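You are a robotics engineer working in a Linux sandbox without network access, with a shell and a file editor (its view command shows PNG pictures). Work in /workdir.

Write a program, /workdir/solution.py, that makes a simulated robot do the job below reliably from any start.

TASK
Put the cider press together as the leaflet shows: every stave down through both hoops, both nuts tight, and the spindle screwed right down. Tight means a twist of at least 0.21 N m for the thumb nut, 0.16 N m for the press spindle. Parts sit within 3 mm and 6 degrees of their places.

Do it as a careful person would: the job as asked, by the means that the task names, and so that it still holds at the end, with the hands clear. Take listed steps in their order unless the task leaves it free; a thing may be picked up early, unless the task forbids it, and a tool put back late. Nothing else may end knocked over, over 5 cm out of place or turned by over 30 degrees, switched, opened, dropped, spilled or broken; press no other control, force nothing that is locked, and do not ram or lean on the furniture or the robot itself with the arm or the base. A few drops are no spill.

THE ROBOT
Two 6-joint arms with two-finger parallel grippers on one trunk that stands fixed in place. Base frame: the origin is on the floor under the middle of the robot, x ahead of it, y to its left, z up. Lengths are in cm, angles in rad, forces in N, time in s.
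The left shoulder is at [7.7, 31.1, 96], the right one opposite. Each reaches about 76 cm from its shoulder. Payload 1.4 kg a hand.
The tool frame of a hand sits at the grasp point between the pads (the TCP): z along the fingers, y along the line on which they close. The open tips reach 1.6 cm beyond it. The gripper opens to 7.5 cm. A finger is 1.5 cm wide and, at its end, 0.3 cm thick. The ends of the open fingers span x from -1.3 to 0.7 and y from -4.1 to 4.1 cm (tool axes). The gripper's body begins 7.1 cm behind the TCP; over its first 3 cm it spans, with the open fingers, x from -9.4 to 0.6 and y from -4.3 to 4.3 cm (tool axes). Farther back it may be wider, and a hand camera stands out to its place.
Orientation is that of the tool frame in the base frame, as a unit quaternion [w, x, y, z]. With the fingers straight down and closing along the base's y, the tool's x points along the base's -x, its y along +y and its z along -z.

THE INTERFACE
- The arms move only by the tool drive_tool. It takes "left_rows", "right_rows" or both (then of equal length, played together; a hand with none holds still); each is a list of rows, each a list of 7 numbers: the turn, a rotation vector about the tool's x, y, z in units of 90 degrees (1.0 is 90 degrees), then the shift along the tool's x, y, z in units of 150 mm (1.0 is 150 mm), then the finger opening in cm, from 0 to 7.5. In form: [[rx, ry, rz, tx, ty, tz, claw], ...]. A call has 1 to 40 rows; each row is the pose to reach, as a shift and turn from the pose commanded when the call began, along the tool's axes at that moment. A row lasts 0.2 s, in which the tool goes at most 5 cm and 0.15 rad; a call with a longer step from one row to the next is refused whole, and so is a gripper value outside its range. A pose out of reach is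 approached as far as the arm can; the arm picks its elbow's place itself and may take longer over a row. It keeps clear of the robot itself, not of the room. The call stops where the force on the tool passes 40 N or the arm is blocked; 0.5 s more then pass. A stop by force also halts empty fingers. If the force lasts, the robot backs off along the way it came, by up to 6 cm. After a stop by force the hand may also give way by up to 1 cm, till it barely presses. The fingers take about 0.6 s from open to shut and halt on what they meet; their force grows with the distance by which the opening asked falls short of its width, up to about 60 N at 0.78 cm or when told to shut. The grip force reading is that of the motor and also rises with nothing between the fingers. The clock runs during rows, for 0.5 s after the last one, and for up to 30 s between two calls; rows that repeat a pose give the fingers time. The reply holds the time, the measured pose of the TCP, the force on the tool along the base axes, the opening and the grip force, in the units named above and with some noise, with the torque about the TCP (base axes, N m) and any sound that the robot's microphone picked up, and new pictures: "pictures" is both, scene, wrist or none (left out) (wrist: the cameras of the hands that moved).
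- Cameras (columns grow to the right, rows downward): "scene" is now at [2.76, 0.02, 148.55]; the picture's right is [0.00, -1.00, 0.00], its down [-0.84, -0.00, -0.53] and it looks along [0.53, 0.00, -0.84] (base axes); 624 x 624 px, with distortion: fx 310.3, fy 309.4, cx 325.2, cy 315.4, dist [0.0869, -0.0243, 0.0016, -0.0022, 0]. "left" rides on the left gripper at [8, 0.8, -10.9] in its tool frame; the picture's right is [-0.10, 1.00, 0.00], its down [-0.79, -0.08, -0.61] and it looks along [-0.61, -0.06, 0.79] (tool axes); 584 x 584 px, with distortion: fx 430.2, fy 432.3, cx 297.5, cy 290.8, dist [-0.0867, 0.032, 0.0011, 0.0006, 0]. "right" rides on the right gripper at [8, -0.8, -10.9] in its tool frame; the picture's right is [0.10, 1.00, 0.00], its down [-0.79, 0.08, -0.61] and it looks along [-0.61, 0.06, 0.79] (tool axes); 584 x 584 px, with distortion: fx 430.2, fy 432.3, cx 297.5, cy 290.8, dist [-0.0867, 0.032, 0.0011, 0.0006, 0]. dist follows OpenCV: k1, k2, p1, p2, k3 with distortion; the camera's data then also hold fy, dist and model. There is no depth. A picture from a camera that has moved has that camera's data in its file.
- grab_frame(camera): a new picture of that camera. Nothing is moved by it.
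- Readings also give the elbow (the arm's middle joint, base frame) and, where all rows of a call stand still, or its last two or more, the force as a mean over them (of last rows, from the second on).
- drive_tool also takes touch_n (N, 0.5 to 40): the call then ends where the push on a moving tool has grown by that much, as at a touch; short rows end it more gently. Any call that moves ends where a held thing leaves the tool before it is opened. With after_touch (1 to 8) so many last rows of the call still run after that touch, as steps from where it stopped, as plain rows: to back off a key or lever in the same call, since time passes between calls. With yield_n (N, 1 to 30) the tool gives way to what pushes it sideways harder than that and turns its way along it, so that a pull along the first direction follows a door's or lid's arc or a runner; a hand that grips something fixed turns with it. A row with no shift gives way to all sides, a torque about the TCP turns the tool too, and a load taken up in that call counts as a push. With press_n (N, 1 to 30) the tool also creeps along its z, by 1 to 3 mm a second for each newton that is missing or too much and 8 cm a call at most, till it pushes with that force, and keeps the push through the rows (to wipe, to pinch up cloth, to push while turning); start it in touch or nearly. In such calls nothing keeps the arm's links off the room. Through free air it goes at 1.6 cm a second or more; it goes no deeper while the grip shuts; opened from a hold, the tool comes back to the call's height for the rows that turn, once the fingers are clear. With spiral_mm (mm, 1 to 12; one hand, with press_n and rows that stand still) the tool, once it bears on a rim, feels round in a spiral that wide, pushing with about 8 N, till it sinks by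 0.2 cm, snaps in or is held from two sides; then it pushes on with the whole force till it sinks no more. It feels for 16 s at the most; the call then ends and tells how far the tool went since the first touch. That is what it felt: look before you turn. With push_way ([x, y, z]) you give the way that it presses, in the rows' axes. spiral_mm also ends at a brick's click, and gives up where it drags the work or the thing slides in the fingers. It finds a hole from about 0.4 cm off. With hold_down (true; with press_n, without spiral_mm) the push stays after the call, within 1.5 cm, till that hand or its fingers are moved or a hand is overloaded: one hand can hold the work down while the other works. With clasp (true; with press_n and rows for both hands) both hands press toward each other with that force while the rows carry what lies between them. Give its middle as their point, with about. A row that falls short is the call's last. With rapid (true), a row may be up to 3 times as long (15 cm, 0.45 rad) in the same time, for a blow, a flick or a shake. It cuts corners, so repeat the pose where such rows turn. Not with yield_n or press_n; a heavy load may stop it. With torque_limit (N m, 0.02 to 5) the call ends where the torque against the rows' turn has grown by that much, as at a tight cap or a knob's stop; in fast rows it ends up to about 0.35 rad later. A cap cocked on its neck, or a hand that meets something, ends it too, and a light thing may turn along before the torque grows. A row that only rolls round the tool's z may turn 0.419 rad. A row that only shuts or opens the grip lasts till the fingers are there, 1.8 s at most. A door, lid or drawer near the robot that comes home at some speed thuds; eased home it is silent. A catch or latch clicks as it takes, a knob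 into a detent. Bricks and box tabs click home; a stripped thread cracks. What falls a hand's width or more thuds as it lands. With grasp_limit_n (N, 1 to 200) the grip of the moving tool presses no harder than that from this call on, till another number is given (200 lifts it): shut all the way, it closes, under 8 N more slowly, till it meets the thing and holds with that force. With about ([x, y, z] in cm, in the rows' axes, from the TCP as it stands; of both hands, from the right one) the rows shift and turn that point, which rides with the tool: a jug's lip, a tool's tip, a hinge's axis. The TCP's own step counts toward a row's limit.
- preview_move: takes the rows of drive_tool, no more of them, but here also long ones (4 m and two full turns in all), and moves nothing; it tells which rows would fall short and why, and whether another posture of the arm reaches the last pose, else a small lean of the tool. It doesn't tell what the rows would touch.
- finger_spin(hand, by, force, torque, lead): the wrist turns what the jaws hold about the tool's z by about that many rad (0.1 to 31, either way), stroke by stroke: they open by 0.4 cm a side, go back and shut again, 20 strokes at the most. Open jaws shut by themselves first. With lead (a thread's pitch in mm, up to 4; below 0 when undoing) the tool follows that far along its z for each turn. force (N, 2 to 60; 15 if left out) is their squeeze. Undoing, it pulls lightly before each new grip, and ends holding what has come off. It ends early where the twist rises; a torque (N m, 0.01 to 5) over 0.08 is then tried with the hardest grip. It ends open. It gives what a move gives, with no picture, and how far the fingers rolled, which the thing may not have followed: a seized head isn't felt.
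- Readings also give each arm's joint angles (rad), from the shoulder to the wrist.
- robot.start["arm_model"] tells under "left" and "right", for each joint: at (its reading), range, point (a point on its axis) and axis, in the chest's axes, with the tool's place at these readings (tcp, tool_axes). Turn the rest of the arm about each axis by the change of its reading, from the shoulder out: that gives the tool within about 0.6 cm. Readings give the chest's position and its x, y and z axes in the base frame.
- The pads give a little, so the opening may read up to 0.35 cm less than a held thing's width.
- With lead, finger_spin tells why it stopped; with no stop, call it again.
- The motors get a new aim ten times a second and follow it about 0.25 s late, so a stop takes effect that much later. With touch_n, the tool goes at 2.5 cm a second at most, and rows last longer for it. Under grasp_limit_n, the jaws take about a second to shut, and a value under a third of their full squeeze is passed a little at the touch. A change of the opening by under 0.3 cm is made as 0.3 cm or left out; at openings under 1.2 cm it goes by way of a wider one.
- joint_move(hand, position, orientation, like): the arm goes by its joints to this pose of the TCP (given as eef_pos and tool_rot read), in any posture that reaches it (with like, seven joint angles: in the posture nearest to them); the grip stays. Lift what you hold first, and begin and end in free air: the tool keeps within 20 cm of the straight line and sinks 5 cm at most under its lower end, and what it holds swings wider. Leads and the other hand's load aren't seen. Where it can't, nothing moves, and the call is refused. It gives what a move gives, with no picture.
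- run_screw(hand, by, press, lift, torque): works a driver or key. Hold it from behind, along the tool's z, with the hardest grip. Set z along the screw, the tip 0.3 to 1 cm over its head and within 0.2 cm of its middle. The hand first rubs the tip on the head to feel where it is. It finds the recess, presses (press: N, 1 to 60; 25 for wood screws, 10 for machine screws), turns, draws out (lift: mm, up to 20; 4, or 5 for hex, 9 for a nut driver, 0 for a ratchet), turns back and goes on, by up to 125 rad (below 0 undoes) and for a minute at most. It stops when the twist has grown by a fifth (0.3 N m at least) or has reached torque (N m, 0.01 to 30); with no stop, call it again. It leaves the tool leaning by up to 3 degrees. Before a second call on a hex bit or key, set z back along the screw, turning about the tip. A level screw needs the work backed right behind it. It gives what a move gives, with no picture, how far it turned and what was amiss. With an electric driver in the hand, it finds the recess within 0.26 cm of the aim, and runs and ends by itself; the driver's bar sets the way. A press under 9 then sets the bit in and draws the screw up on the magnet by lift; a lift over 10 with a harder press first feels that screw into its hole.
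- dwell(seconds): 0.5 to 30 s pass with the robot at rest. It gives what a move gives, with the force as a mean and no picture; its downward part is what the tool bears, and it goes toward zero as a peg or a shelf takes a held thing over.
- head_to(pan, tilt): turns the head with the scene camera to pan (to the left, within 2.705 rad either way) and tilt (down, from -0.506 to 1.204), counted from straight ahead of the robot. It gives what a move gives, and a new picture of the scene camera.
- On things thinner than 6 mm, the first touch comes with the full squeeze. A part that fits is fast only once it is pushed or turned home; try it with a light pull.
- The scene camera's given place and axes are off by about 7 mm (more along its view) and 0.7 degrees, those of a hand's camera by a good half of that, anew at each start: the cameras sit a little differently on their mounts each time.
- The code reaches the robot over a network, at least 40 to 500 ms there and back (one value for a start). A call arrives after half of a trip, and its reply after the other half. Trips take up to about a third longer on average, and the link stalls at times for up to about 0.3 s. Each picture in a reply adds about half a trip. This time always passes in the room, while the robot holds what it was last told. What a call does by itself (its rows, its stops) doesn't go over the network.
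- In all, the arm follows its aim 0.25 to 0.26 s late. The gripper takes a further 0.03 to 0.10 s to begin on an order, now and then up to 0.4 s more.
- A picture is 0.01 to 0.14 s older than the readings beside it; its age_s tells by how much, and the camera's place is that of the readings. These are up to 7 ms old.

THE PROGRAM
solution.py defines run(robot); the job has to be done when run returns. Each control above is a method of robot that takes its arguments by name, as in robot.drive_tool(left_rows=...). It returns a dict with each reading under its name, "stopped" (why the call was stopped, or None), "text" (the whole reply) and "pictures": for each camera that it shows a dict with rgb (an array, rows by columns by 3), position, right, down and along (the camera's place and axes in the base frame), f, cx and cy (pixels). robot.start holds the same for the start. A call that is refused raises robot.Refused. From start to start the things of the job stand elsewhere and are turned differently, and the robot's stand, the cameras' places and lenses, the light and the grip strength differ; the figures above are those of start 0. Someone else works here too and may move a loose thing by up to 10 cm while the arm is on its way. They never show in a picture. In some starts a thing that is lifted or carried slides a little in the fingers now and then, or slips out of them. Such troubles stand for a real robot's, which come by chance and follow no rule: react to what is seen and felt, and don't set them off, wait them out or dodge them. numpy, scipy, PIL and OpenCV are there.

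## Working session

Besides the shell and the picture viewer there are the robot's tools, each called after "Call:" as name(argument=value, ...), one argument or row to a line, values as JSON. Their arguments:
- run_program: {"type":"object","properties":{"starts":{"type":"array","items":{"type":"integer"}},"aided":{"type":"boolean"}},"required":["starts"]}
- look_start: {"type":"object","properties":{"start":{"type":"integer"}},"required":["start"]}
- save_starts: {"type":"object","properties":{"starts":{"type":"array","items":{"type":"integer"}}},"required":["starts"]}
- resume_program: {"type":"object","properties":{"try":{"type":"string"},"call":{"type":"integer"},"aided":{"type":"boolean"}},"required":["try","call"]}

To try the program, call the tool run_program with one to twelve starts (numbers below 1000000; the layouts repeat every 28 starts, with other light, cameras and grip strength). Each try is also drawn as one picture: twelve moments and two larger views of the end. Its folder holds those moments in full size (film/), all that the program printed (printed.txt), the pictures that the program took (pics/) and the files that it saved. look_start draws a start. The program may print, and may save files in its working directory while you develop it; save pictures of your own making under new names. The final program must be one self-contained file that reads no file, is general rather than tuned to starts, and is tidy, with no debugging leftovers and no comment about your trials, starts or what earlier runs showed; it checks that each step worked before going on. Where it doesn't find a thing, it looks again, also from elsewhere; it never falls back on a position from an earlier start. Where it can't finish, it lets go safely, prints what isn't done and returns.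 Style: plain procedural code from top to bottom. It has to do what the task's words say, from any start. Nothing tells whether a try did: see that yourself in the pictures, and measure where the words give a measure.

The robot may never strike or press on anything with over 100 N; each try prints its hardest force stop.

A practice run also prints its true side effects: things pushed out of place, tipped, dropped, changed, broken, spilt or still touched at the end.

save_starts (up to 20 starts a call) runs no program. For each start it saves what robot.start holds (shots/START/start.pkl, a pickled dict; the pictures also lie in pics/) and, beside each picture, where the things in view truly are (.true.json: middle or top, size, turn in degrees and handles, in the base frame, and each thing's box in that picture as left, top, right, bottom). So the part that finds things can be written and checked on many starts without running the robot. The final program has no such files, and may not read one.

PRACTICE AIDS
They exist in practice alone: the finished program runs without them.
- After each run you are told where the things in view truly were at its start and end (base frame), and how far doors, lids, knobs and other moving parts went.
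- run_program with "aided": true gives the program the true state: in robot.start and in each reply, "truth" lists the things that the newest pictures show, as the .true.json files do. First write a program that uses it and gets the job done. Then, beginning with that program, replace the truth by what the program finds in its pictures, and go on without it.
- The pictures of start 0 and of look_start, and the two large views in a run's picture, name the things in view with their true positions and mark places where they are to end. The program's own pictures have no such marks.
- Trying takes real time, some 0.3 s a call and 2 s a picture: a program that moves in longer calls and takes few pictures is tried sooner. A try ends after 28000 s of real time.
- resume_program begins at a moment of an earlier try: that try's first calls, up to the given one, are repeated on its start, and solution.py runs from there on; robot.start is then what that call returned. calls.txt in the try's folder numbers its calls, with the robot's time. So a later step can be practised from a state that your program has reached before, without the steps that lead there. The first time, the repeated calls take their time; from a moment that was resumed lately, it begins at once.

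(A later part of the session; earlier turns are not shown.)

```bash
cd /workdir && cat p/06_find.py
```

```text
# ---------------------------------------------------------------- finding things by their colours

# For each paint, the ranges of log green, log red / green and log blue / green, taken against the table.
SHADES = np.array([[[-.36, .2], [-.1, .06], [-.06, .05]], [[-2, .3], [.55, 2], [-.3, .4]], [[-1, .35], [.17, .55], [-.4, -.02]],
                   [[-4, -.42], [-.1, .2], [-.08, .35]], [[-.9, .45], [.02, .22], [.07, .3]], [[-.8, .4], [-.05, .36], [-1.3, -.08]],
                   [[-1.3, -.2], [.2, .48], [-.25, .02]], [[-4, -.6], [-.1, 2], [-2, .4]], [[.02, 1], [.03, .3], [.05, .35]]])
TRUNK_GREY, TABLE_GREEN = (120, 120, 120), (158, 182, 148)
ZOOM, LONGEST_TABLE = 260., 140.
CELLS = np.array([[x, y, TABLE] for y in np.arange(-130, 130.) for x in np.arange(-40, 140.)]).reshape(260, 180, 3)
# The ways in which things can rest: turns from upright.
RESTS = dict(stave=[0 * EX, 1.57 * EX, 1.57 * EY], sleeve=[0 * EX, 1.57 * EX], nut=[0 * EX, 1.57 * EX, np.pi * EX],
             plunger=[0 * EX, 1.864 * EX], spindle=[1.57 * EX, 1.28 * EX, np.pi * EX],
             beam=[0 * EX, 1.571 * EX, np.pi * EX, 1.571 * EY], hoop=[0 * EX, 1.494 * EX + .485 * EY, 1.494 * EX - .485 * EY, np.pi * EX])


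def balance(cam, points, colour):
    """Takes out a camera's colour cast from now on, by points that are mostly of a known colour."""
    xy = flat(camera_pose(cam), points)
    xy = xy[(np.abs(xy) < .95 * cam['size'] / cam['f'] / 2).all(1)]
    if cam['name'] != 'scene':
        xy = xy[cast(stage(MOUNT[cam['name']], hand_bodies(cam['name'], np.eye(4))), xy)[1] < 0]
    if len(xy) > 200:
        columns, rows = np.clip(to_pixel(cam, xy), 0, cam['size'] - 1).astype(int).T
        gains = np.median(np.array(colour) / (cv2.blur(cam['rgb'], (3, 3))[rows, columns] + 3), 0)
        NOW['gains'][cam['name']] = NOW['gains'][cam['name']] * (gains / gains[1]).astype(np.float32)


def add_colours(cam):
    """Adds undistorted pictures of how much each pixel looks like each paint, and of where it shows nothing or the robot."""
    cam['T'] = camera_pose(cam)
    cam['mid'] = int(ZOOM * cam['size'][0] / cam['f'][0] / 1.9)
    axis = np.arange(-cam['mid'], cam['mid'] + 1) / ZOOM
    uv = to_pixel(cam, np.stack(np.meshgrid(axis, axis), -1)).astype(np.float32)
    r, g, b = cv2.split(np.log(cv2.remap(cv2.GaussianBlur(cam['rgb'], (0, 0), cam['f'][0] / 450), uv, None, cv2.INTER_LINEAR) + 5))
    shade = np.dstack([g, r - g, b - g])
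    table = (g > 4.4) & (shade[..., 1:] < -.05).all(2)
    if table.sum() > 1500 or cam['name'] not in NOW['tint']:
        NOW['tint'][cam['name']] = np.median(shade[table], 0) if table.any() else np.array([5.2, -.12, -.17])
    shade -= NOW['tint'][cam['name']]
    table = (table & (np.abs(shade) < [.5, .08, .08]).all(2)).astype(np.float32)[..., None]
    shade -= cv2.blur(shade * table, (45, 45)) / (cv2.blur(table, (45, 45))[..., None] + .02)
    cam['looks'] = np.array([np.clip(.5 + np.minimum(shade - low, high - shade) / [.2, .05, .05], 0, 1).prod(2)
                             for low, high in SHADES.transpose(0, 2, 1)], np.float32)
    cam['looks'][BRASS] = np.maximum(cam['looks'][BRASS], .6 * cam['looks'][WHITE])
    if cam['name'] == 'scene':
        robot = arm_bodies('left') + arm_bodies('right') + [(MODEL['trunk'], np.eye(4))]
    else:
        robot = hand_bodies(cam['name'], tool(cam['name'])) + arm_bodies(OTHER[cam['name']])
    cam['blind'] = np.pad(g[1:-1, 1:-1] < 1.7, 1, constant_values=True) | drawn(cam, robot, 6).any(0)


def pixels(cam, points):
    """Row and column of points in the undistorted picture."""
    xy = np.clip(np.rint(flat(cam['T'], points) * ZOOM + cam['mid']), 0, 2 * cam['mid']).astype(int)
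    return xy[..., 1], xy[..., 0]


def drawn(cam, bodies, grow=0):
    """For each paint, the pixels of the undistorted picture that solids of that paint cover."""
    masks = np.zeros(cam['looks'].shape, np.uint8)
    for m, T in bodies:
        for corners, paint in zip(m['corners'], m['paint']):
            xy = np.clip(flat(cam['T'], carried(T, corners)), -20, 20)
            if (np.abs(xy) < 20).all(1).sum() > 2:
                xy -= unit(xy - xy.mean(0)) * .6 / ZOOM
                cv2.fillConvexPoly(masks[paint], cv2.convexHull(((xy * ZOOM + cam['mid']) * 8).astype(np.int32)), 1, cv2.LINE_8, 3)
    return np.array([cv2.dilate(mask, np.ones((2 * grow + 1,) * 2)) for mask in masks]) if grow else masks


def map_table(cam):
    """Adds what a picture shows of the table to its outline, and walls off what lies beside and behind it."""
    add_colours(cam)
    # Looking at a layer below the top as well keeps the table's green rim from counting as top.
    at = pixels(cam, np.array([CELLS, CELLS - 3.5 * UP]))
    NOW['green'] = np.where(cam['blind'][at].any(0), NOW['green'], cam['looks'][GREEN][at].min(0) > .6)
    _, labels, stats, _ = cv2.connectedComponentsWithStats(cv2.erode(NOW['green'].astype(np.uint8), np.ones((3, 3))))
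    top = np.zeros((0, 2), np.float32)
    for label in np.argsort(-stats[:, 4]):
        more = np.r_[top, CELLS[labels == label, :2].astype(np.float32)]
        if label and stats[label, 4] > 35 and (not len(top) or max(cv2.minAreaRect(more)[1]) < LONGEST_TABLE):
            top = more
    if len(top):
        centre, size, angle = cv2.minAreaRect(top)
        towards = np.radians(angle + 90 * (size[0] > size[1]))
        towards += np.pi * (np.cos(towards - heading(np.array(centre))) < 0)
        deep, wide = np.sort(size) / 2
        NOW['table'] = pose(turn(UP, towards), [*centre, TABLE]), np.array([deep, wide])
        shoulders = carried(inv(NOW['table'][0]), list(SHOULDER.values()))[:, 1]
        walls = [(deep + 15, 0, 10, 150)] + [(0, s * max(wide + 15, (s * shoulders).max() + 55), 150, 10) for s in (-1, 1)]
        NOW['walls'] = [(np.array([[x, y, -TABLE, 100, a, b, 0, 99] for x, y, a, b in walls]), NOW['table'][0])]


def inland(points):
    """How far points are inside the table's edges."""
    T, half = NOW['table']
    return (half - np.abs((points - T[:3, 3]) @ T[:3, :2])).min(-1)


def evidence(cam):
    """For each paint and pixel: up to 1 if it looks like that paint and no known thing accounts for it, and -1 if it is table."""
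    T, half = NOW['table']
    top = carried(T, np.transpose(grid(*(np.linspace(-h, h, 30) for h in half + [2, -1]), [0])))
    region = np.zeros(cam['blind'].shape, np.uint8)
    cv2.fillConvexPoly(region, cv2.convexHull(np.transpose(pixels(cam, top)[::-1]).astype(np.int32)), 1)
    known = drawn(cam, bodies_of(others_than([])), 2)
    known[BROWN] = known[WOOD] = known[BROWN] | known[WOOD]
    looks, green = cam['looks'], cam['looks'][GREEN]
    explained = np.maximum((looks * known).max(0), .4 * known.any(0))
    signs = np.maximum(np.maximum(looks, .3 * (1 - green)) - explained, 0) - green * (1 - explained)
    signs[:WHITE, region == 0] = 0
    signs[np.arange(len(signs)) != BLACK] *= 1 - known[WHITE]
    return signs * ~cam['blind']


def likeness(cam, bodies):
    """How well bodies account for the evidence, without leaving more of their colours around them."""
    masks, signs = drawn(cam, bodies), cam['signs']
    masks[[GREEN, HOLE]] = 0
    inside = masks.any(0)
    around = (cv2.dilate(inside.astype(np.uint8), np.ones((9, 9))) > cv2.dilate(inside.astype(np.uint8), np.ones((3, 3))))
    if not around.any():
        return 0.
    main = masks.sum((1, 2)).argmax()
    return np.where(masks[:, inside], signs[:, inside], -1).max(0).mean() - np.maximum(signs[main][around], 0).mean()


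def floor_under(points):
    """The height of what a loose part would rest on at some points."""
    height = np.full(len(points), TABLE)
    for thing in others_than([]):
        if thing['kind'] in ('pan', 'rack'):
            _, _, _, top, a, b = BULK[thing['kind']][0, :6]
            height[(np.abs(carried(inv(thing['T']), points)[:, :2]) < [a, b]).all(1)] = TABLE + top
    return height


def resting(kind, way, middles, yaws):
    """Poses of a thing that rests in one way on some points."""
    corners = MODEL[kind]['points'] @ rot(way).T
    base = (corners.min(0) + corners.max(0)) / 2 * [1, 1, 0] + corners[:, 2].min() * UP
    return pose(turn(UP, yaws), middles) @ pose(rot(way), -base)


def known_room():
    return prism_set([(BULK[thing['kind']], thing['T']) for thing in others_than([]) if not thing['hand']] + NOW['walls'])


def landing_spots(kind, propped):
    """The points on which a thing may rest freely, or those on which it may stand while it leans on another.

    They go beyond the table's front edge, which is mapped on the safe side.
    """
    T, half = NOW['table']
    spots = carried(T, np.transpose(grid(*(np.arange(-h, h, .7 + .3 * propped) for h in half + [4, 0]), [0])))
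    spots = spots[from_arms(spots) < 90 + 20 * (kind == 'leaflet')]
    if propped:
        spots = np.concatenate([spots + high * UP for high in (0, FLOOR, 6, FLOOR + HOOP_TOP)])
        return spots[np.abs(gaps(spots + UP, 0., known_room(), 9.) + .5) < np.ptp(SKIN[kind], axis=0).max() / 2 + 1]
    spots[:, 2] = floor_under(spots) if kind in MASS else TABLE
    return spots


def guesses(cams, kind, bodies, ways, spots):
    """The likeliest poses of a thing, which with all that is on it is made up of bodies."""
    solids = [(carried(T, corners), paint, area) for m, T in bodies for corners, paint, area in zip(m['corners'], m['paint'], m['areas'])]
    share = np.array([area * (paint not in (GREEN, HOLE)) for _, paint, area in solids])
    drawn_from = [solids[i] for i in np.searchsorted(np.cumsum(share) / share.sum(), np.arange(.005, 1, .01))]
    inner = np.array([RANDOM.dirichlet([1, 1, 1]) @ RANDOM.permutation(corners)[:3] for corners, _, _ in drawn_from])
    paints = np.array([paint for _, paint, _ in drawn_from])
    found = []
    for way in ways:
        points = carried(resting(kind, way, spots, 0.), inner[::2])
        backing = np.mean([np.maximum(cam['signs'][paints[::2], *pixels(cam, points)], 0).mean(1) for cam in cams], 0)
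        near = spots[np.argsort(-backing)[:min(np.sum(backing > .08), 4000 // len(ways))]]
        yaws = [0.] if kind in ROUND and abs(rot(way)[2, 2]) > .99 else np.radians(np.arange(0, 360, 10))
        poses = np.array([resting(kind, way, near, yaw) for yaw in yaws])
        score = np.zeros(poses.shape[:2])
        for cam in cams:
            for i, some in enumerate(poses):
                rows, columns = pixels(cam, carried(some, inner))
                area = rows.var(1) * columns.var(1) - ((rows * columns).mean(1) - rows.mean(1) * columns.mean(1)) ** 2
                score[i] += cam['signs'][paints, rows, columns].mean(1) * (np.abs(area) ** .25 * norm(near - cam['T'][:3, 3])) ** .7
        for _ in range(10 * (len(near) > 0)):
            i, j = np.unravel_index(score.argmax(), score.shape)
            found.append((score[i, j], poses[i, j]))
            score[np.ix_(np.abs(wrapped(np.subtract(yaws, yaws[i]))) < .6, norm(near - near[j]) < 3)] = -1
    found.sort(key=lambda item: -item[0])
    return [T for score, T in found[:12] if score > .5 * found[0][0]]


def framed(cam, kind, T):
    """Tells whether nearly all of a thing lies inside a picture."""
    uv = to_pixel(cam, flat(cam['T'], carried(T, SKIN[kind])))
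    return ((uv > 8) & (uv < cam['size'] - 8)).all(1).mean() > (.3 if kind == 'leaflet' else .9)


def fit_guess(thing, own, cams, any_way, start, on, propped):
    """Fits a thing that is made up of the bodies own to pictures, from a guessed pose. Tells how well it fits, and if it can be there."""
    kind, rest, bodies = thing['kind'], bodies_of(others_than([])), [(m, start @ T) for m, T in own]
    middle, leeway = carried(start, [MODEL[kind]['middle']])[0], spread(.6, .12, *((.6, .12) if propped else (.1, .01)))
    L = np.vstack([np.zeros((6 * len(cams), 6))] + [twist_at(middle, T[:3, 3]) @ np.sqrt(leeway) for _, T in bodies])
    u, _, points, worth = match(cams, bodies, lambda cam, T: rest, L)
    T = twisted(start, L[6 * len(cams):][:6] @ u)
    likes = [likeness(cam, [(m, T @ D) for m, D in own]) for cam in cams if framed(cam, kind, T)]
    like, edges = np.mean(likes or [0]), points @ worth / max(points.sum(), 1)
    # In its holder a part stands out too little by its colour, so its edges have to do.
    like = max(like, edges - .15) if on and like > -.1 else like
    outside = carried(T, SKIN[kind])
    gap = gaps(outside, 0., known_room()).min()
    possible = not any_way or on or gap > -.8 and outside[:, 2].min() > TABLE - .6 and (gap < .8 or not propped)
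    trace_spot(kind, T, like, edges, propped, gap, possible)
    return dict(score=like + edges - .1 * propped - .1 * (T[2, 2] < -.5), good=possible and min(like, edges) > .2, T=T, on=on, propped=propped)


def round_the_knob(T):
    """The poses in which the spindle may lie with its knob where it is at T."""
    knob = carried(T, [(SHAFT + .78) * UP])
    floor = knob * [1, 1, 0] + floor_under(knob) * UP
    poses = np.concatenate([resting('spindle', way, floor, np.radians(np.arange(0, 360, 20))) for way in RESTS['spindle'][:2]])
    return shifted(poses, (knob - carried(poses, [(SHAFT + .78) * UP])[:, 0]) * [1, 1, 0])


def spot(thing, cams, any_way):
    """Searches pictures for a lost thing with all that is on it, and tells whether it was found.

    With any_way a part may have fallen over, or lean on something.
    """
    kind, group = thing['kind'], with_riders(thing)
    own = [(MODEL[other['kind']], inv(thing['T']) @ other['T']) for other in group]
    for cam in cams:
        cam['signs'] = evidence(cam)
    trace_views(thing, cams, any_way)
    ways = RESTS.get(kind, [0 * EX])[:None if any_way else 1]
    starts = [(T, None, False) for T in guesses(cams, kind, own, ways, landing_spots(kind, False))]
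    starts += [(raised(block['T'], .55), block, False) for block in of_kind('block') if kind == 'spindle' and not block['lost']]
    starts += [(*thing['was'], False)] if thing['was'] else []
    if any_way and kind in MASS:
        leans = [rotvec(turn(axis, angle) @ rot(way)) for way in ways for axis in (EX, EY) for angle in (-.6, -.25, .25, .6)]
        starts += [(T, None, True) for T in guesses(cams, kind, own, ways + leans, landing_spots(kind, True))]
        starts += [(*thing['was'], True)] if thing['was'] else []
    found = sorted((fit_guess(thing, own, cams, any_way, *start) for start in starts), key=lambda fit: -fit['score'])
    if kind == 'spindle' and len(cams) > 1 and found and found[0]['score'] > .4:
        # The knob shows far better than the shaft, which is therefore tried in all directions.
        found += [fit_guess(thing, own, cams, any_way, T, None, False) for T in round_the_knob(found[0]['T'])]
    best = max((fit for fit in found if fit['good']), key=lambda fit: fit['score'], default=dict(score=0))
    if best['score'] <= .55:
        return False
    for other, (_, D) in zip(group, own):
        if other is not thing:
            settle_thing(other, best['T'] @ D, spread(.06, .01, .02), other['on'])
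        elif best['propped']:
            settle_thing(thing, best['T'], spread(.5, .08), best['on'])
        else:
            settle_thing(thing, best['T'], spread(.06, .01) if best['on'] else spread(1.5, .05, .1 * any_way, .03 * any_way), best['on'])
    if norm(twist_to(cams[-1]['T'], camera_pose(cams[-1]))) < .5:
        see(cams[-1:], [], group + others_than(group))
    thing['checked'] = cams[-1]['name'] != 'scene'
    return True


def review(cam):
    """Checks what is believed against a fresh picture, and makes that picture ready to be searched."""
    known = [thing for thing in others_than([]) if not thing['hand']]
    fitted = known and see([cam], [(known, .25)])
    for base in known if cam['name'] != 'scene' else []:
        group = with_riders(base)
        if not base['on'] and base['kind'] != 'leaflet' and sum(thing['points'] for thing in group) >= 30 and not fits(group, .3):
            if see_anew([cam], [(base, spread(.8, .1, 0, 0))], [(group, .4)]):
                trace('moved', base['kind'])
                fitted = see([cam], [(known, .25)])
    for thing in known if fitted and cam['name'] != 'scene' else []:
        if not thing['lost'] and framed(cam, thing['kind'], thing['T']) and norm(thing['T'][:3, 3] - cam['T'][:3, 3]) < 60:
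            thing['checked'] |= thing['points'] >= 20 and thing['worth'] > .3
            if thing['points'] >= 30 and thing['worth'] < (.08 if thing['on'] else .2) and not thing['seat'] and thing['kind'] != 'leaflet':
                trace('refuted', thing['kind'], thing['worth'], thing['points'])
                lose(thing)
    add_colours(cam)
    return cam
```

```bash
cd /workdir && cat p/07_plan.py p/07b_look.py
```

```text
# ---------------------------------------------------------------- choosing grips

ALL_ROUND = np.arange(0, 360, 15)
TILTS = np.r_[-60:45:7.5, 45:70:2.5, 75:121:7.5]
ANY_TILTS, FAR_TILTS = np.arange(-180, 180, 7.5), np.arange(48, 76, 2)
FLATS = 36, 72, 108, 144, 216, 252, 288, 324


def joined(*sets):
    return [np.concatenate(a) for a in zip(*sets)]


def grips(spots, tilts=TILTS, depth=1.):
    """Tool poses in a thing's frame, with the widths gripped and a cost, for spots (point, headings, width, cost)."""
    found = []
    for point, headings, across, cost in spots:
        towards, tilt = grid(np.radians(headings), np.radians(tilts))
        found.append((backed(pose(leaning(towards, tilt), point), depth), np.full(len(tilt), across),
                      cost + .25 * np.clip(tilt - .35, -1.5, 1.5) ** 2))
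    return joined(*found)


def face_grips(aside, depth, cost):
    """Grips on the two faces of the spindle's knob."""
    towards, roll = grid(np.radians(np.arange(0, 360, 3)), [-np.pi / 2, np.pi / 2])
    T = backed(pose(leaning(towards, np.pi / 2) @ turn(UP, roll), (SHAFT + .78) * UP), depth) @ pose(p=aside * EX)
    return T, np.full(len(T), 1.56), np.full(len(T), cost)


def bush_grips():
    """Grips on the beam's low bush, with the fingertips' lower corners down on the beam."""
    towards, tilt = grid(np.radians(np.r_[60:121:7.5, 240:301:7.5]), np.radians(np.r_[15:45:5, 45:60:2.5]))
    R = leaning(towards, tilt)
    T = pose(R, BEAM_TOP * UP - R @ [.58, 0, TIPS])
    return T, np.full(len(T), 2.4), .3 + .25 * (tilt - .35) ** 2


def fallen_beam_grips(roll, across):
    """Grips on a beam that has rolled over, by which it can be stood on its end."""
    T, across, cost = grips([([x, 0, 0], [0, 180], across, .04 * abs(x)) for x in (-6, -3, 3, 6)], TILTS[np.abs(TILTS) < 70])
    return pose(turn(EX, roll), BEAM_TOP / 2 * UP) @ T, across, cost


def askew_grips(hand, T):
    """Many grips on a spindle that lies far off at T, some of them a little askew: it turns straight as the fingers shut."""
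    along, aside, tilt, roll, depth = RANDOM.uniform([.9, -.6, .6, -1.6, .75], [7.4, .6, 1.3, 1.6, 1.15], (30000, 5)).T
    along = np.where(along < 5, along, SHAFT + .3 * (along - 4))
    R = T[:3, :3].T @ leaning(heading(T[:3, 3] - SHOULDER[hand]) + aside, tilt) @ turn(UP, roll)
    found = (backed(pose(R, np.outer(along, UP)), depth[:, None]), np.select([along < 2.3, along < SHAFT], [.94, 1.1], 2 * KNOB),
             .2 + .3 * np.abs(R[:, 2, 1]) + .05 * np.maximum(5 - along, 0))
    return [column[np.abs(R[:, 2, 1]) < .26] for column in found]


def stave_grips(heights, tilts=TILTS):
    """Grips on a stave's faces and sides; those off its middle are for one that lies flat."""
    spots = ((0, [0, 180], 1.2, 0), (0, [90, 270], 2.3, 0), (-.35, [90], 2.3, .05), (.35, [270], 2.3, .05))
    return grips([([0, y, z], headings, across, cost + more) for z, cost in heights for y, headings, across, more in spots], tilts)


def wall_grips(angles, across, cost, high=5.35, ahead=0., tilts=TILTS):
    """Grips on a hoop, with one finger inside it."""
    return grips([(turn(UP, np.radians(a)) @ [across / 2 + 4.04, s * ahead, high], [a + s * 90], across, cost)
                  for a in angles for s in (-1, 1)], tilts)


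GRIPS = dict(
    hoop=wall_grips(FLATS, 1.98, 0),
    stave=stave_grips(((8.3, .02), (7.6, 0))),
    plunger=grips([([0, 0, z], ALL_ROUND, 2.38, cost) for z, cost in ((8.7, 0), (7.6, .02))]),
    sleeve=grips([([0, 0, z], ALL_ROUND, 1.96, cost) for z, cost in ((3.7, 0), (2.4, .03), (4.9, .08))]),
    beam=grips([([x, 0, 1.08], [0, 180], 3.2, .04 * abs(x)) for x in (0, -3, 3)]),
    nut=grips([([0, 0, 1.08], ALL_ROUND, 3., 0)]),
    spindle=joined(grips([([0, 0, SHAFT + .5], ALL_ROUND, 2 * KNOB, 0)]), face_grips(0, 2.55, .3)))
# Further grips, too slight for fitting a part but good enough for moving it about the table.
ANY_GRIPS = dict(
    GRIPS,
    hoop=joined(GRIPS['hoop'], wall_grips(range(18, 360, 36), 2.3, .3), wall_grips(FLATS, 1.98, .15, 5.65, .6, FAR_TILTS),
                wall_grips(range(0, 360, 36), 1.98, .1, .85, 0., 180 + TILTS)),
    sleeve=joined(GRIPS['sleeve'], grips([([0, 0, 5.15], ALL_ROUND, 1.96, .2)], FAR_TILTS, 1.25)),
    stave=joined(GRIPS['stave'], stave_grips(((6, .05), (4.5, .05)), ANY_TILTS)),
    beam=joined(GRIPS['beam'], bush_grips(), fallen_beam_grips(np.pi, 3.2), *[fallen_beam_grips(s * np.pi / 2, BEAM_TOP) for s in (-1, 1)]),
    nut=joined(GRIPS['nut'], grips([([0, 0, z], ALL_ROUND, 3., .1) for z in (1.08, .65)], ANY_TILTS),
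               grips([([0, 0, 1.25], ALL_ROUND, 3., .2)], FAR_TILTS, 1.2)),
    spindle=joined(GRIPS['spindle'], face_grips(-1.3, 2.1, .4), face_grips(1.3, 2.1, .4),
                   grips([([0, 0, z], ALL_ROUND, across, cost) for z, across, cost in ((4.8, 1.1, .1), (3, 1.1, .2), (1.1, .94, .3))],
                         np.arange(22.5, 165, 7.5), .8)))
TURNED_OVER = {kind: pose(turn(EX, np.pi), height * UP) for kind, height in dict(stave=9, sleeve=5.6).items()}
# How far above its seat a part clears the press, and how far above it the close fit begins.
CLEAR = dict(hoop=9.4, stave=9., plunger=9., sleeve=8.8, beam=3.2, nut=1.4, spindle=3.6)
ENTRY = dict(CLEAR, stave=6.2, plunger=6.2)
# How far above its seat a threaded part meets its thread.
THREAD_TOP = dict(nut=.72, spindle=1.4)
# The heights above its seat at which a part may be let go. The beam slides down by itself: in the grip it would tip and jam.
DROPS = dict({kind: (0.,) for kind in CLEAR}, stave=(0., .6, 1.2, 1.8), beam=(1.9,), **{kind: (z,) for kind, z in THREAD_TOP.items()})
APPROACH, JAW_GAP, LIGHT_GRIP = 6., 1.3, 16
# Holes into which a fingertip can hook.
HOLES = dict(beam=[[0, 0, BUSH_TOP]], hoop=SLOT * turn(UP, np.arange(10) * np.pi / 5)[:, 0])


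def alike(kind, T):
    """The poses in which a part is just as it is at T."""
    poses = T @ pose(turn(UP, np.radians(ALL_ROUND if kind in ROUND else [0, 180])))
    return np.concatenate([poses, poses @ TURNED_OVER[kind]]) if kind in TURNED_OVER else poses


def upright(T):
    return T[2, 2] > .95


def lift_for(thing):
    """How far a part has to be lifted to come free."""
    if thing['on'] and base_of(thing)['kind'] == 'pan':
        return CLEAR[thing['kind']] + 1
    return 4. if thing['on'] else 2.


def pick_ease(hand, thing, tools, across, room):
    """How well a hand takes a thing with each of the tool poses; below 0 it cannot.

    The more often a thing has been tried, the less room the fingers ask for.
    """
    way = np.array([tools, backed(tools, APPROACH / 3), backed(tools, APPROACH), raised(tools, lift_for(thing))])
    worth = np.minimum(ease(hand, way).min(0) - .04, .25)
    good = np.flatnonzero(worth > 0)
    gap = clearance(hand, way[:3, good], across[good] + JAW_GAP, room).min(0, initial=9)
    worth[good] = np.where(gap > max(.17 - .1 * thing['tries'], -.1), (worth[good] + .2 * np.clip(gap, 0, .5)) * (1 - .5 * np.abs(tools[good, 2, 1])), -1)
    return worth


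def rated_grips(hand, thing, start, choice, room):
    """The grips, out of a choice, for a hand on a part at start, with their widths and costs, and how well each takes it."""
    kind = thing['kind']
    grip, across, cost = choice[kind]
    if kind in TURNED_OVER and not upright(start):
        grip, across, cost = joined(choice[kind], (TURNED_OVER[kind] @ grip, across, cost))
    taking = pick_ease(hand, thing, start @ grip, across, room)
    if kind == 'spindle' and choice is ANY_GRIPS and not upright(start) and taking.max() < .25 and norm(start[:2, 3] - SHOULDER[hand][:2]) < 84:
        more = askew_grips(hand, start)
        return joined((grip, across, cost, taking), (*more, pick_ease(hand, thing, start @ more[0], more[1], room)))
    return grip, across, cost, taking


def best_pick(thing, skip=()):
    """How well a part can be taken at best, were some things not there, and the balls that the arm then fills."""
    picks = []
    for hand in HANDS:
        grip, across, _, taking = rated_grips(hand, thing, thing['T'], ANY_GRIPS, obstacles(skip))
        picks.append((taking.max(), arm_balls(hand, thing['T'] @ grip[taking.argmax()], across[taking.argmax()])))
    return max(picks, key=lambda pick: pick[0])


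def pick_options(thing, start, choice):
    """For each hand: the grips with which it can take a thing from start, their widths, and how good they are."""
    room, options = prism_set([(BULK[thing['kind']], start)] + standing([thing])), []
    for hand in HANDS:
        grip, across, cost, taking = rated_grips(hand, thing, start, choice, room)
        cost = cost + RANDOM.uniform(0, .15 * thing['tries'], len(cost)) + .1 * thing['tries']
        options += [(hand, grip[taking > 0], across[taking > 0], (taking - cost)[taking > 0])] * int((taking > 0).any())
    return options


def best_put(thing, options, goals, rise=2.5, drops=(0.,)):
    """The best of the options for taking a thing and lowering it by rise to one of the goals, or None.

    Where the hand cannot go all the way down, it may let go at the least of the heights drops that it gets to.
    """
    room, best = obstacles([thing]), None
    for hand, grip, across, taking in options:
        g, k = grid(np.arange(len(grip)), np.arange(len(goals)))
        put = goals[k] @ grip[g]
        near = slack(inverse(hand, raised(put, rise))) > -.1
        g, k, put = g[near], k[near], put[near]
        # Fingers that reach under the spindle's knob can only leave backwards.
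        leaving = [backed(put, 4. * (across[g, None] < KNOB))] * (thing['kind'] == 'spindle')
        room_left = ease(hand, np.array([put, raised(put, rise + 1.5), *leaving])).min(0) - .04
        worth = np.where(room_left > 0, taking[g] + np.minimum(room_left, .25) * 1.5, -9)
        worth[carried(put, BALLS[hand][-1:, :3])[:, 0, 2] < TABLE + BALLS[hand][-1, 3] - drops[-1]] = -9
        order = np.argsort(-worth)[:min(np.sum(worth > -9), 400)]
        for some in np.array_split(order, len(order) // 25 + 1):
            if not len(some) or best and worth[some[0]] + .2 < best['worth']:
                break
            heights = np.r_[drops, np.linspace(drops[-1], rise, 5)[1:]]
            gap = clearance(hand, raised(put[some], heights[:, None]), across[g[some]] + .7, room)
            gap = np.minimum.accumulate(gap[::-1])[::-1][:len(drops)]
            total = np.where(gap > .17, worth[some] + .25 * np.minimum(gap, .8) - .12 * np.array(drops)[:, None], -9)
            d, j = np.unravel_index(total.argmax(), total.shape)
            if total[d, j] > (best['worth'] if best else -9):
                i = some[j]
                best = dict(worth=total[d, j], hand=hand, grip=grip[g[i]], across=across[g[i]], goal=goals[k[i]], drop=drops[d])
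    return best


def seat_pose(seat):
    return seat['on']['T'] @ seat['T']


def seat_plan(thing, seat, start):
    kind = thing['kind']
    return best_put(thing, pick_options(thing, start, GRIPS), alike(kind, seat_pose(seat)), CLEAR[kind], DROPS[kind])


def from_arms(points):
    """The level distance of points from the nearer shoulder."""
    return norm(points[..., None, :2] - [SHOULDER[hand][:2] for hand in HANDS]).min(-1)


def free_places(thing, way, count):
    """Poses in which a part can rest in one way, within reach and clear of all else; the better ones tend to come first.

    The beam can also lie on the empty rack.
    """
    rack, places = of_kind('rack')[0], []
    floors = [(*NOW['table'], 40000, obstacles([thing]))]
    if thing['kind'] == 'beam' and not way.any() and len(with_riders(rack)) == 1:
        floors.append((raised(rack['T'], BULK['rack'][0, 3]), BULK['rack'][0, 4:6] - 2.5, count, obstacles([thing, rack])))
    for T, half, samples, room in floors:
        spots = carried(T, RANDOM.uniform(-1, 1, (samples, 3)) * np.r_[half, 0])
        spots = spots[(np.abs(from_arms(spots) - 46) < 18) & (gaps(spots + UP, 0., room) > 2.5)]
        poses = resting(thing['kind'], way, spots, RANDOM.uniform(0, 2 * np.pi, len(spots)))
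        points = carried(poses, SKIN[thing['kind']])
        gap = np.minimum(gaps(points, 0., room, 6.), inland(points) - 3 * (thing['kind'] in ROUND)).min(1)
        worth = gap - .5 * np.maximum(from_arms(spots) - 56, 0) + 2 * RANDOM.gumbel(size=len(gap))
        places.append(poses[gap > 1.5][np.argsort(-worth[gap > 1.5])[:count]])
    return np.concatenate(places)


def relay_plan(thing, onward, ways):
    """The best move of a part to rest on the table in one of some ways, or None.

    onward(pose) gives the plan, if any, by which the part would go on from there.
    """
    options, plans = pick_options(thing, thing['T'], ANY_GRIPS), []
    for way in ways if options else []:
        for T in free_places(thing, way, 250):
            if (plan := best_put(thing, options, alike(thing['kind'], T))) and (after := onward(T)):
                plans.append(dict(plan, worth=min(plan['worth'], after['worth'])))
            if len(plans) == 20:
                break
        if plans:
            break
    return max(plans, key=lambda plan: plan['worth'], default=None)


def raising_plan(thing, start):
    """The best way to stand a part up where it lies, or None."""
    spot = carried(start, [MODEL[thing['kind']]['middle']])[0]
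    return best_put(thing, pick_options(thing, start, ANY_GRIPS), pose(turn(UP, np.radians(ALL_ROUND)), [*spot[:2], TABLE]))


def lasso_plan(hoop, thing, options):
    """A plan, out of some options, for taking the hoop frame and lowering it round a far part, with the way for pulling that in.

    Where there is little room or reach, the hoops pass closer by the part and lean back a little.
    """
    size, room = np.ptp(carried(thing['T'], SKIN[thing['kind']]), axis=0), obstacles([hoop, thing])
    high, rise, manners = .2 * size[2], .8 * size[2], ((3.2, .8, 0), (3.3, .3, .04), (3.4, .1, .09), (3.6, -.2, .09), (3.7, -.6, .12))
    for inner, outer, lean, option in [(*manner, option) for manner in manners for option in options]:
        inward = unit((SHOULDER[option[0]] - pivot(thing)) * [1, 1, 0])
        centre = pivot(thing) * [1, 1, 0] + inward * (inner - size[:2].max() / 2) + (TABLE + high) * UP
        goals = pose(turn(np.cross(UP, inward), lean * high) @ turn(UP, np.radians(np.arange(0, 360, 6))), centre)
        for far, aside in zip(*grid([9, 6], [0, -.35, .35, -.7, .7])) if best_put(hoop, [option], goals, rise) else []:
            way = far * turn(UP, aside) @ inward
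            passed = shifted(goals, np.multiply.outer([[0], [.5], [1]], way))
            free = (gaps(carried(passed, SKIN['hoop']), 0., room).min(2) > [[outer], [.8], [.8]]).all(0)
            plan = best_put(hoop, [option], goals[free], rise)
            if plan and clearance(option[0], shifted(plan['goal'] @ plan['grip'], np.outer([.3, .6, 1], way)), 2., room).min() > .8:
                return dict(plan, way=way, rise=rise + 1.5)
    return None


def hook_plan(thing):
    """The best hand, pose over a hole of a far part, and way for drawing that part nearer, or None."""
    kind, room, plans = thing['kind'], obstacles([thing]), []
    top = carried(thing['T'], MODEL[kind]['points'])[:, 2].max()
    for hand in HANDS:
        for hole in carried(thing['T'], HOLES[kind]) if kind in HOLES else []:
            towards, tilt, roll = grid(heading(hole - SHOULDER[hand]) + np.linspace(-.6, .6, 7), np.arange(.6, 1.2, .05), [-.8, 0, .8])
            R, ways = leaning(towards, tilt) @ turn(UP, roll), -7 * turn(UP, towards)[:, :, 0]
            corner = np.c_[-np.sign(R[:, 2, :2].round(3)) * [.58, .3], np.full(len(R), TIPS)]
            tools = pose(R, [*hole[:2], top] - np.einsum('nij,nj->ni', R, corner))
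            poses = np.array([raised(tools, 2.), tools, shifted(tools, ways / 2), shifted(tools, ways)])
            drawn_to = carried(thing['T'], SKIN[kind]) + ways[:, None]
            worth = np.min([ease(hand, poses).min(0) - .04, (clearance(hand, poses, 0., room).min(0) - .6) / 3,
                            gaps(drawn_to, 0., room).min(1) - .5], 0)
            plans.append(dict(worth=worth.max(), hand=hand, over=inv(thing['T']) @ tools[worth.argmax()], way=ways[worth.argmax()]))
    return max((plan for plan in plans if plan['worth'] > 0), key=lambda plan: plan['worth'], default=None)


# ---------------------------------------------------------------- looking round

def lookouts(hand, point, distances):
    """Tool poses from which a hand's camera sees a point, just below the fingertips."""
    towards, tilt, far = grid(heading(point - SHOULDER[hand]) + np.linspace(-1.6, 1.6, 13), np.arange(.1, 1.25, .22), distances)
    R = leaning(towards, tilt)
    return pose(R, point - far[:, None] * (R @ [-.31, 0, .95]) - R @ MOUNT[hand][:3, 3])


def shown(hand, T, points, bodies):
    """The share of some points that a hand's camera sees past bodies, with the tool at T."""
    C = T @ MOUNT[hand]
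    xy = flat(C, points)
    depth = cast(stage(C, bodies + hand_bodies(hand, T)), xy)[0]
    return np.mean((depth > (points - C[:3, 3]) @ C[:3, 2] - .5) & (np.abs(xy) < .6).all(1))


def look_at(points, distances, hands=HANDS, unlike=()):
    """Takes a picture of some points from well above the table, with the empty hand that sees them best, or returns None.

    It is taken from another side than the pictures unlike.
    """
    centre, room, bodies, options = points.mean(0), obstacles(), bodies_of(others_than([])), []
    for hand in hands:
        poses = lookouts(hand, centre, distances)
        poses = poses[ease(hand, poses) > .08]
        balls, radii = arm_balls(hand, poses, 7.5)
        poses = poses[((balls[..., 2] - radii).min(-1) > TABLE + 13) & (clearance(hand, poses, 7.5, room) > 2.9)]
        sight = centre - (poses @ MOUNT[hand])[:, :3, 3]
        worth = -.02 * norm(sight) - np.abs(unit(sight)[:, 2] + .75) + RANDOM.uniform(0, .3, len(poses))
        for cam in unlike:
            worth += 1.5 * np.minimum(norm(unit(sight) - unit(centre - cam['T'][:3, 3])), .7)
        options += [(worth[i] + shown(hand, poses[i], points, bodies), hand, poses[i]) for i in np.argsort(-worth)[:15] if not held(hand)]
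    for _, hand, T in sorted(options, key=lambda option: -option[0])[:4]:
        if travel(hand, T, 7.5):
            return review(snap(hand))
    return None


def eyes_on(worker, points, way):
    """The cameras that see some points while a hand takes the poses way: its own and, if that can be brought round, the other's."""
    centre, hand = points.mean(0), OTHER[worker]
    poses = np.concatenate([tool(hand)[None], lookouts(hand, centre, [21, 26, 32, 40, 48])])
    sight = centre - (poses @ MOUNT[hand])[:, :3, 3]
    theirs = unit(centre - (way[0] @ MOUNT[worker])[:3, 3])
    worth = np.minimum(norm(np.cross(unit(sight), theirs)), .9) - .015 * norm(sight) - .8 * np.abs(unit(sight)[:, 2] + .55)
    worth[0] += .2
    good = np.flatnonzero(ease(hand, poses) > .06)
    good = good[clearance(hand, poses[good], width(hand), obstacles(), partner=as_partner(worker, way)) > 2]
    good = good[np.argsort(-worth[good])[:25]]
    bodies = hand_bodies(worker, way[0])
    seen = np.array([shown(hand, poses[i], points, bodies) for i in good])
    for i in good[seen > .3][np.argsort(-(worth[good] + seen)[seen > .3])[:3]]:
        if i == 0 or travel(hand, poses[i], ask=False):
            return [worker, hand]
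    return [worker]


def around(point, size):
    return point + np.r_[np.eye(3), -np.eye(3)] * size


def scan(towards):
    """Turns the head, and returns its picture."""
    reply = NOW['robot'].head_to(pan=float(np.clip(towards, -2, 2)), tilt=.95)
    take_readings(reply)
    return camera('scene', reply['pictures']['scene'])


def inspect(point, distances):
    """Searches a place from two sides for what is lost."""
    cams = []
    for _ in range(2):
        cams += filter(None, [look_at(around(point, [8, 8, 0]), distances, unlike=cams)])
    for thing in lost_things() if cams else []:
        spot(thing, cams, True)


def sift(cam, any_way):
    """Searches a picture for what is lost. A part that may have fallen is then made sure of from two more sides."""
    for thing in lost_things() if cam else []:
        if thing['lost'] and spot(thing, [cam], any_way) and any_way and thing['kind'] in MASS:
            lose(thing)
            inspect(pivot(thing), [28, 35, 43])


def search(any_way=True):
    """Looks for what is lost: where it was, then with the head, then with the hands all over the table."""
    T, half = NOW['table']
    for distances in ([30, 38], [24, 34, 46]):
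        for thing in lost_things():
            if thing['was'] and thing['lost'] and any_way:
                inspect(pivot(thing), distances)
            elif thing['was'] and thing['lost']:
                sift(look_at(around(pivot(thing), [8, 8, 0]), distances), False)
    for aside in (0, -.6, .6):
        if lost_things():
            park()
            sift(review(scan(heading(T[:3, 3]) + aside)), any_way)
    spots = carried(T, np.transpose(grid([-.75, -.25, .25], np.linspace(-1.1, 1.1, 8), [0])) * np.r_[half, 0])
    for point in sorted(spots, key=from_arms):
        if lost_things():
            sift(look_at(around(point, [8, 8, 0]), [34, 42, 50]), any_way)
    if any(thing['kind'] in MASS or thing['kind'] in ('pan', 'rack') for thing in lost_things()):
        raise RuntimeError('I cannot find the ' + ', '.join(thing['kind'] for thing in lost_things()))


def survey():
    """Finds the table and everything on it, and learns on the way how the arms and cameras are off."""
    for kind in ('leaflet', 'pan', 'rack'):
        new_thing(kind)
    for x, y in zip(*grid(np.arange(-2, 3) * 4.6, [-2.6, 2.6])):
        new_thing('stave', pose(p=[x, y, .6]), of_kind('rack')[0])
    for kind in ('hoop', 'beam', 'plunger', 'block', 'spindle', 'sleeve', 'sleeve', 'nut', 'nut'):
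        new_thing(kind)
    balance(snap('scene'), np.transpose(grid(np.linspace(6, 15, 20), np.linspace(-18, 18, 40), [86])), TRUNK_GREY)
    park()
    for towards in (0, 1, -1):
        if NOW['table'] is None:
            map_table(scan(towards))
    if NOW['table'] is None:
        raise RuntimeError('I cannot find the table')
    for aside in (.7, -.7, 0):
        cam = scan(heading(NOW['table'][0][:3, 3]) + aside)
        map_table(cam)
    sift(cam, False)
    for hand in HANDS:
        start, cams = MOUNT[hand], []
        for towards in heading(NOW['table'][0][:3, 3] - SHOULDER[hand]) + SIDE[hand] * np.array([.35, -.15, .85, 1.35]):
            T = pose(leaning(towards, .4), SHOULDER[hand] + turn(UP, towards)[:, 0] * 30 + UP * 10)
            travel(hand, T, 7.5)
            balance(snap(hand), CELLS[NOW['green']], TABLE_GREEN)
            cams.append(snap(hand))
            fit_mount(cams, start)
            sift(review(cams[-1]), False)
            if len(cams) % 2 == 0:
                map_table(scan(heading(NOW['table'][0][:3, 3]) + .7 * SIDE[hand]))
    for _ in range(2):
        search(False)
        for thing in others_than([]):
            if not thing['checked'] and not thing['on'] and thing['kind'] != 'leaflet':
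                sift(look_at(around(pivot(thing), [4, 4, 0]), [28, 36, 44]), False)
    search(False)
    # One view from afar does not tell which way a lying part points, so it is searched for again from close by.
    for thing in loose_parts():
        if not upright(thing['T']):
            lose(thing)
```

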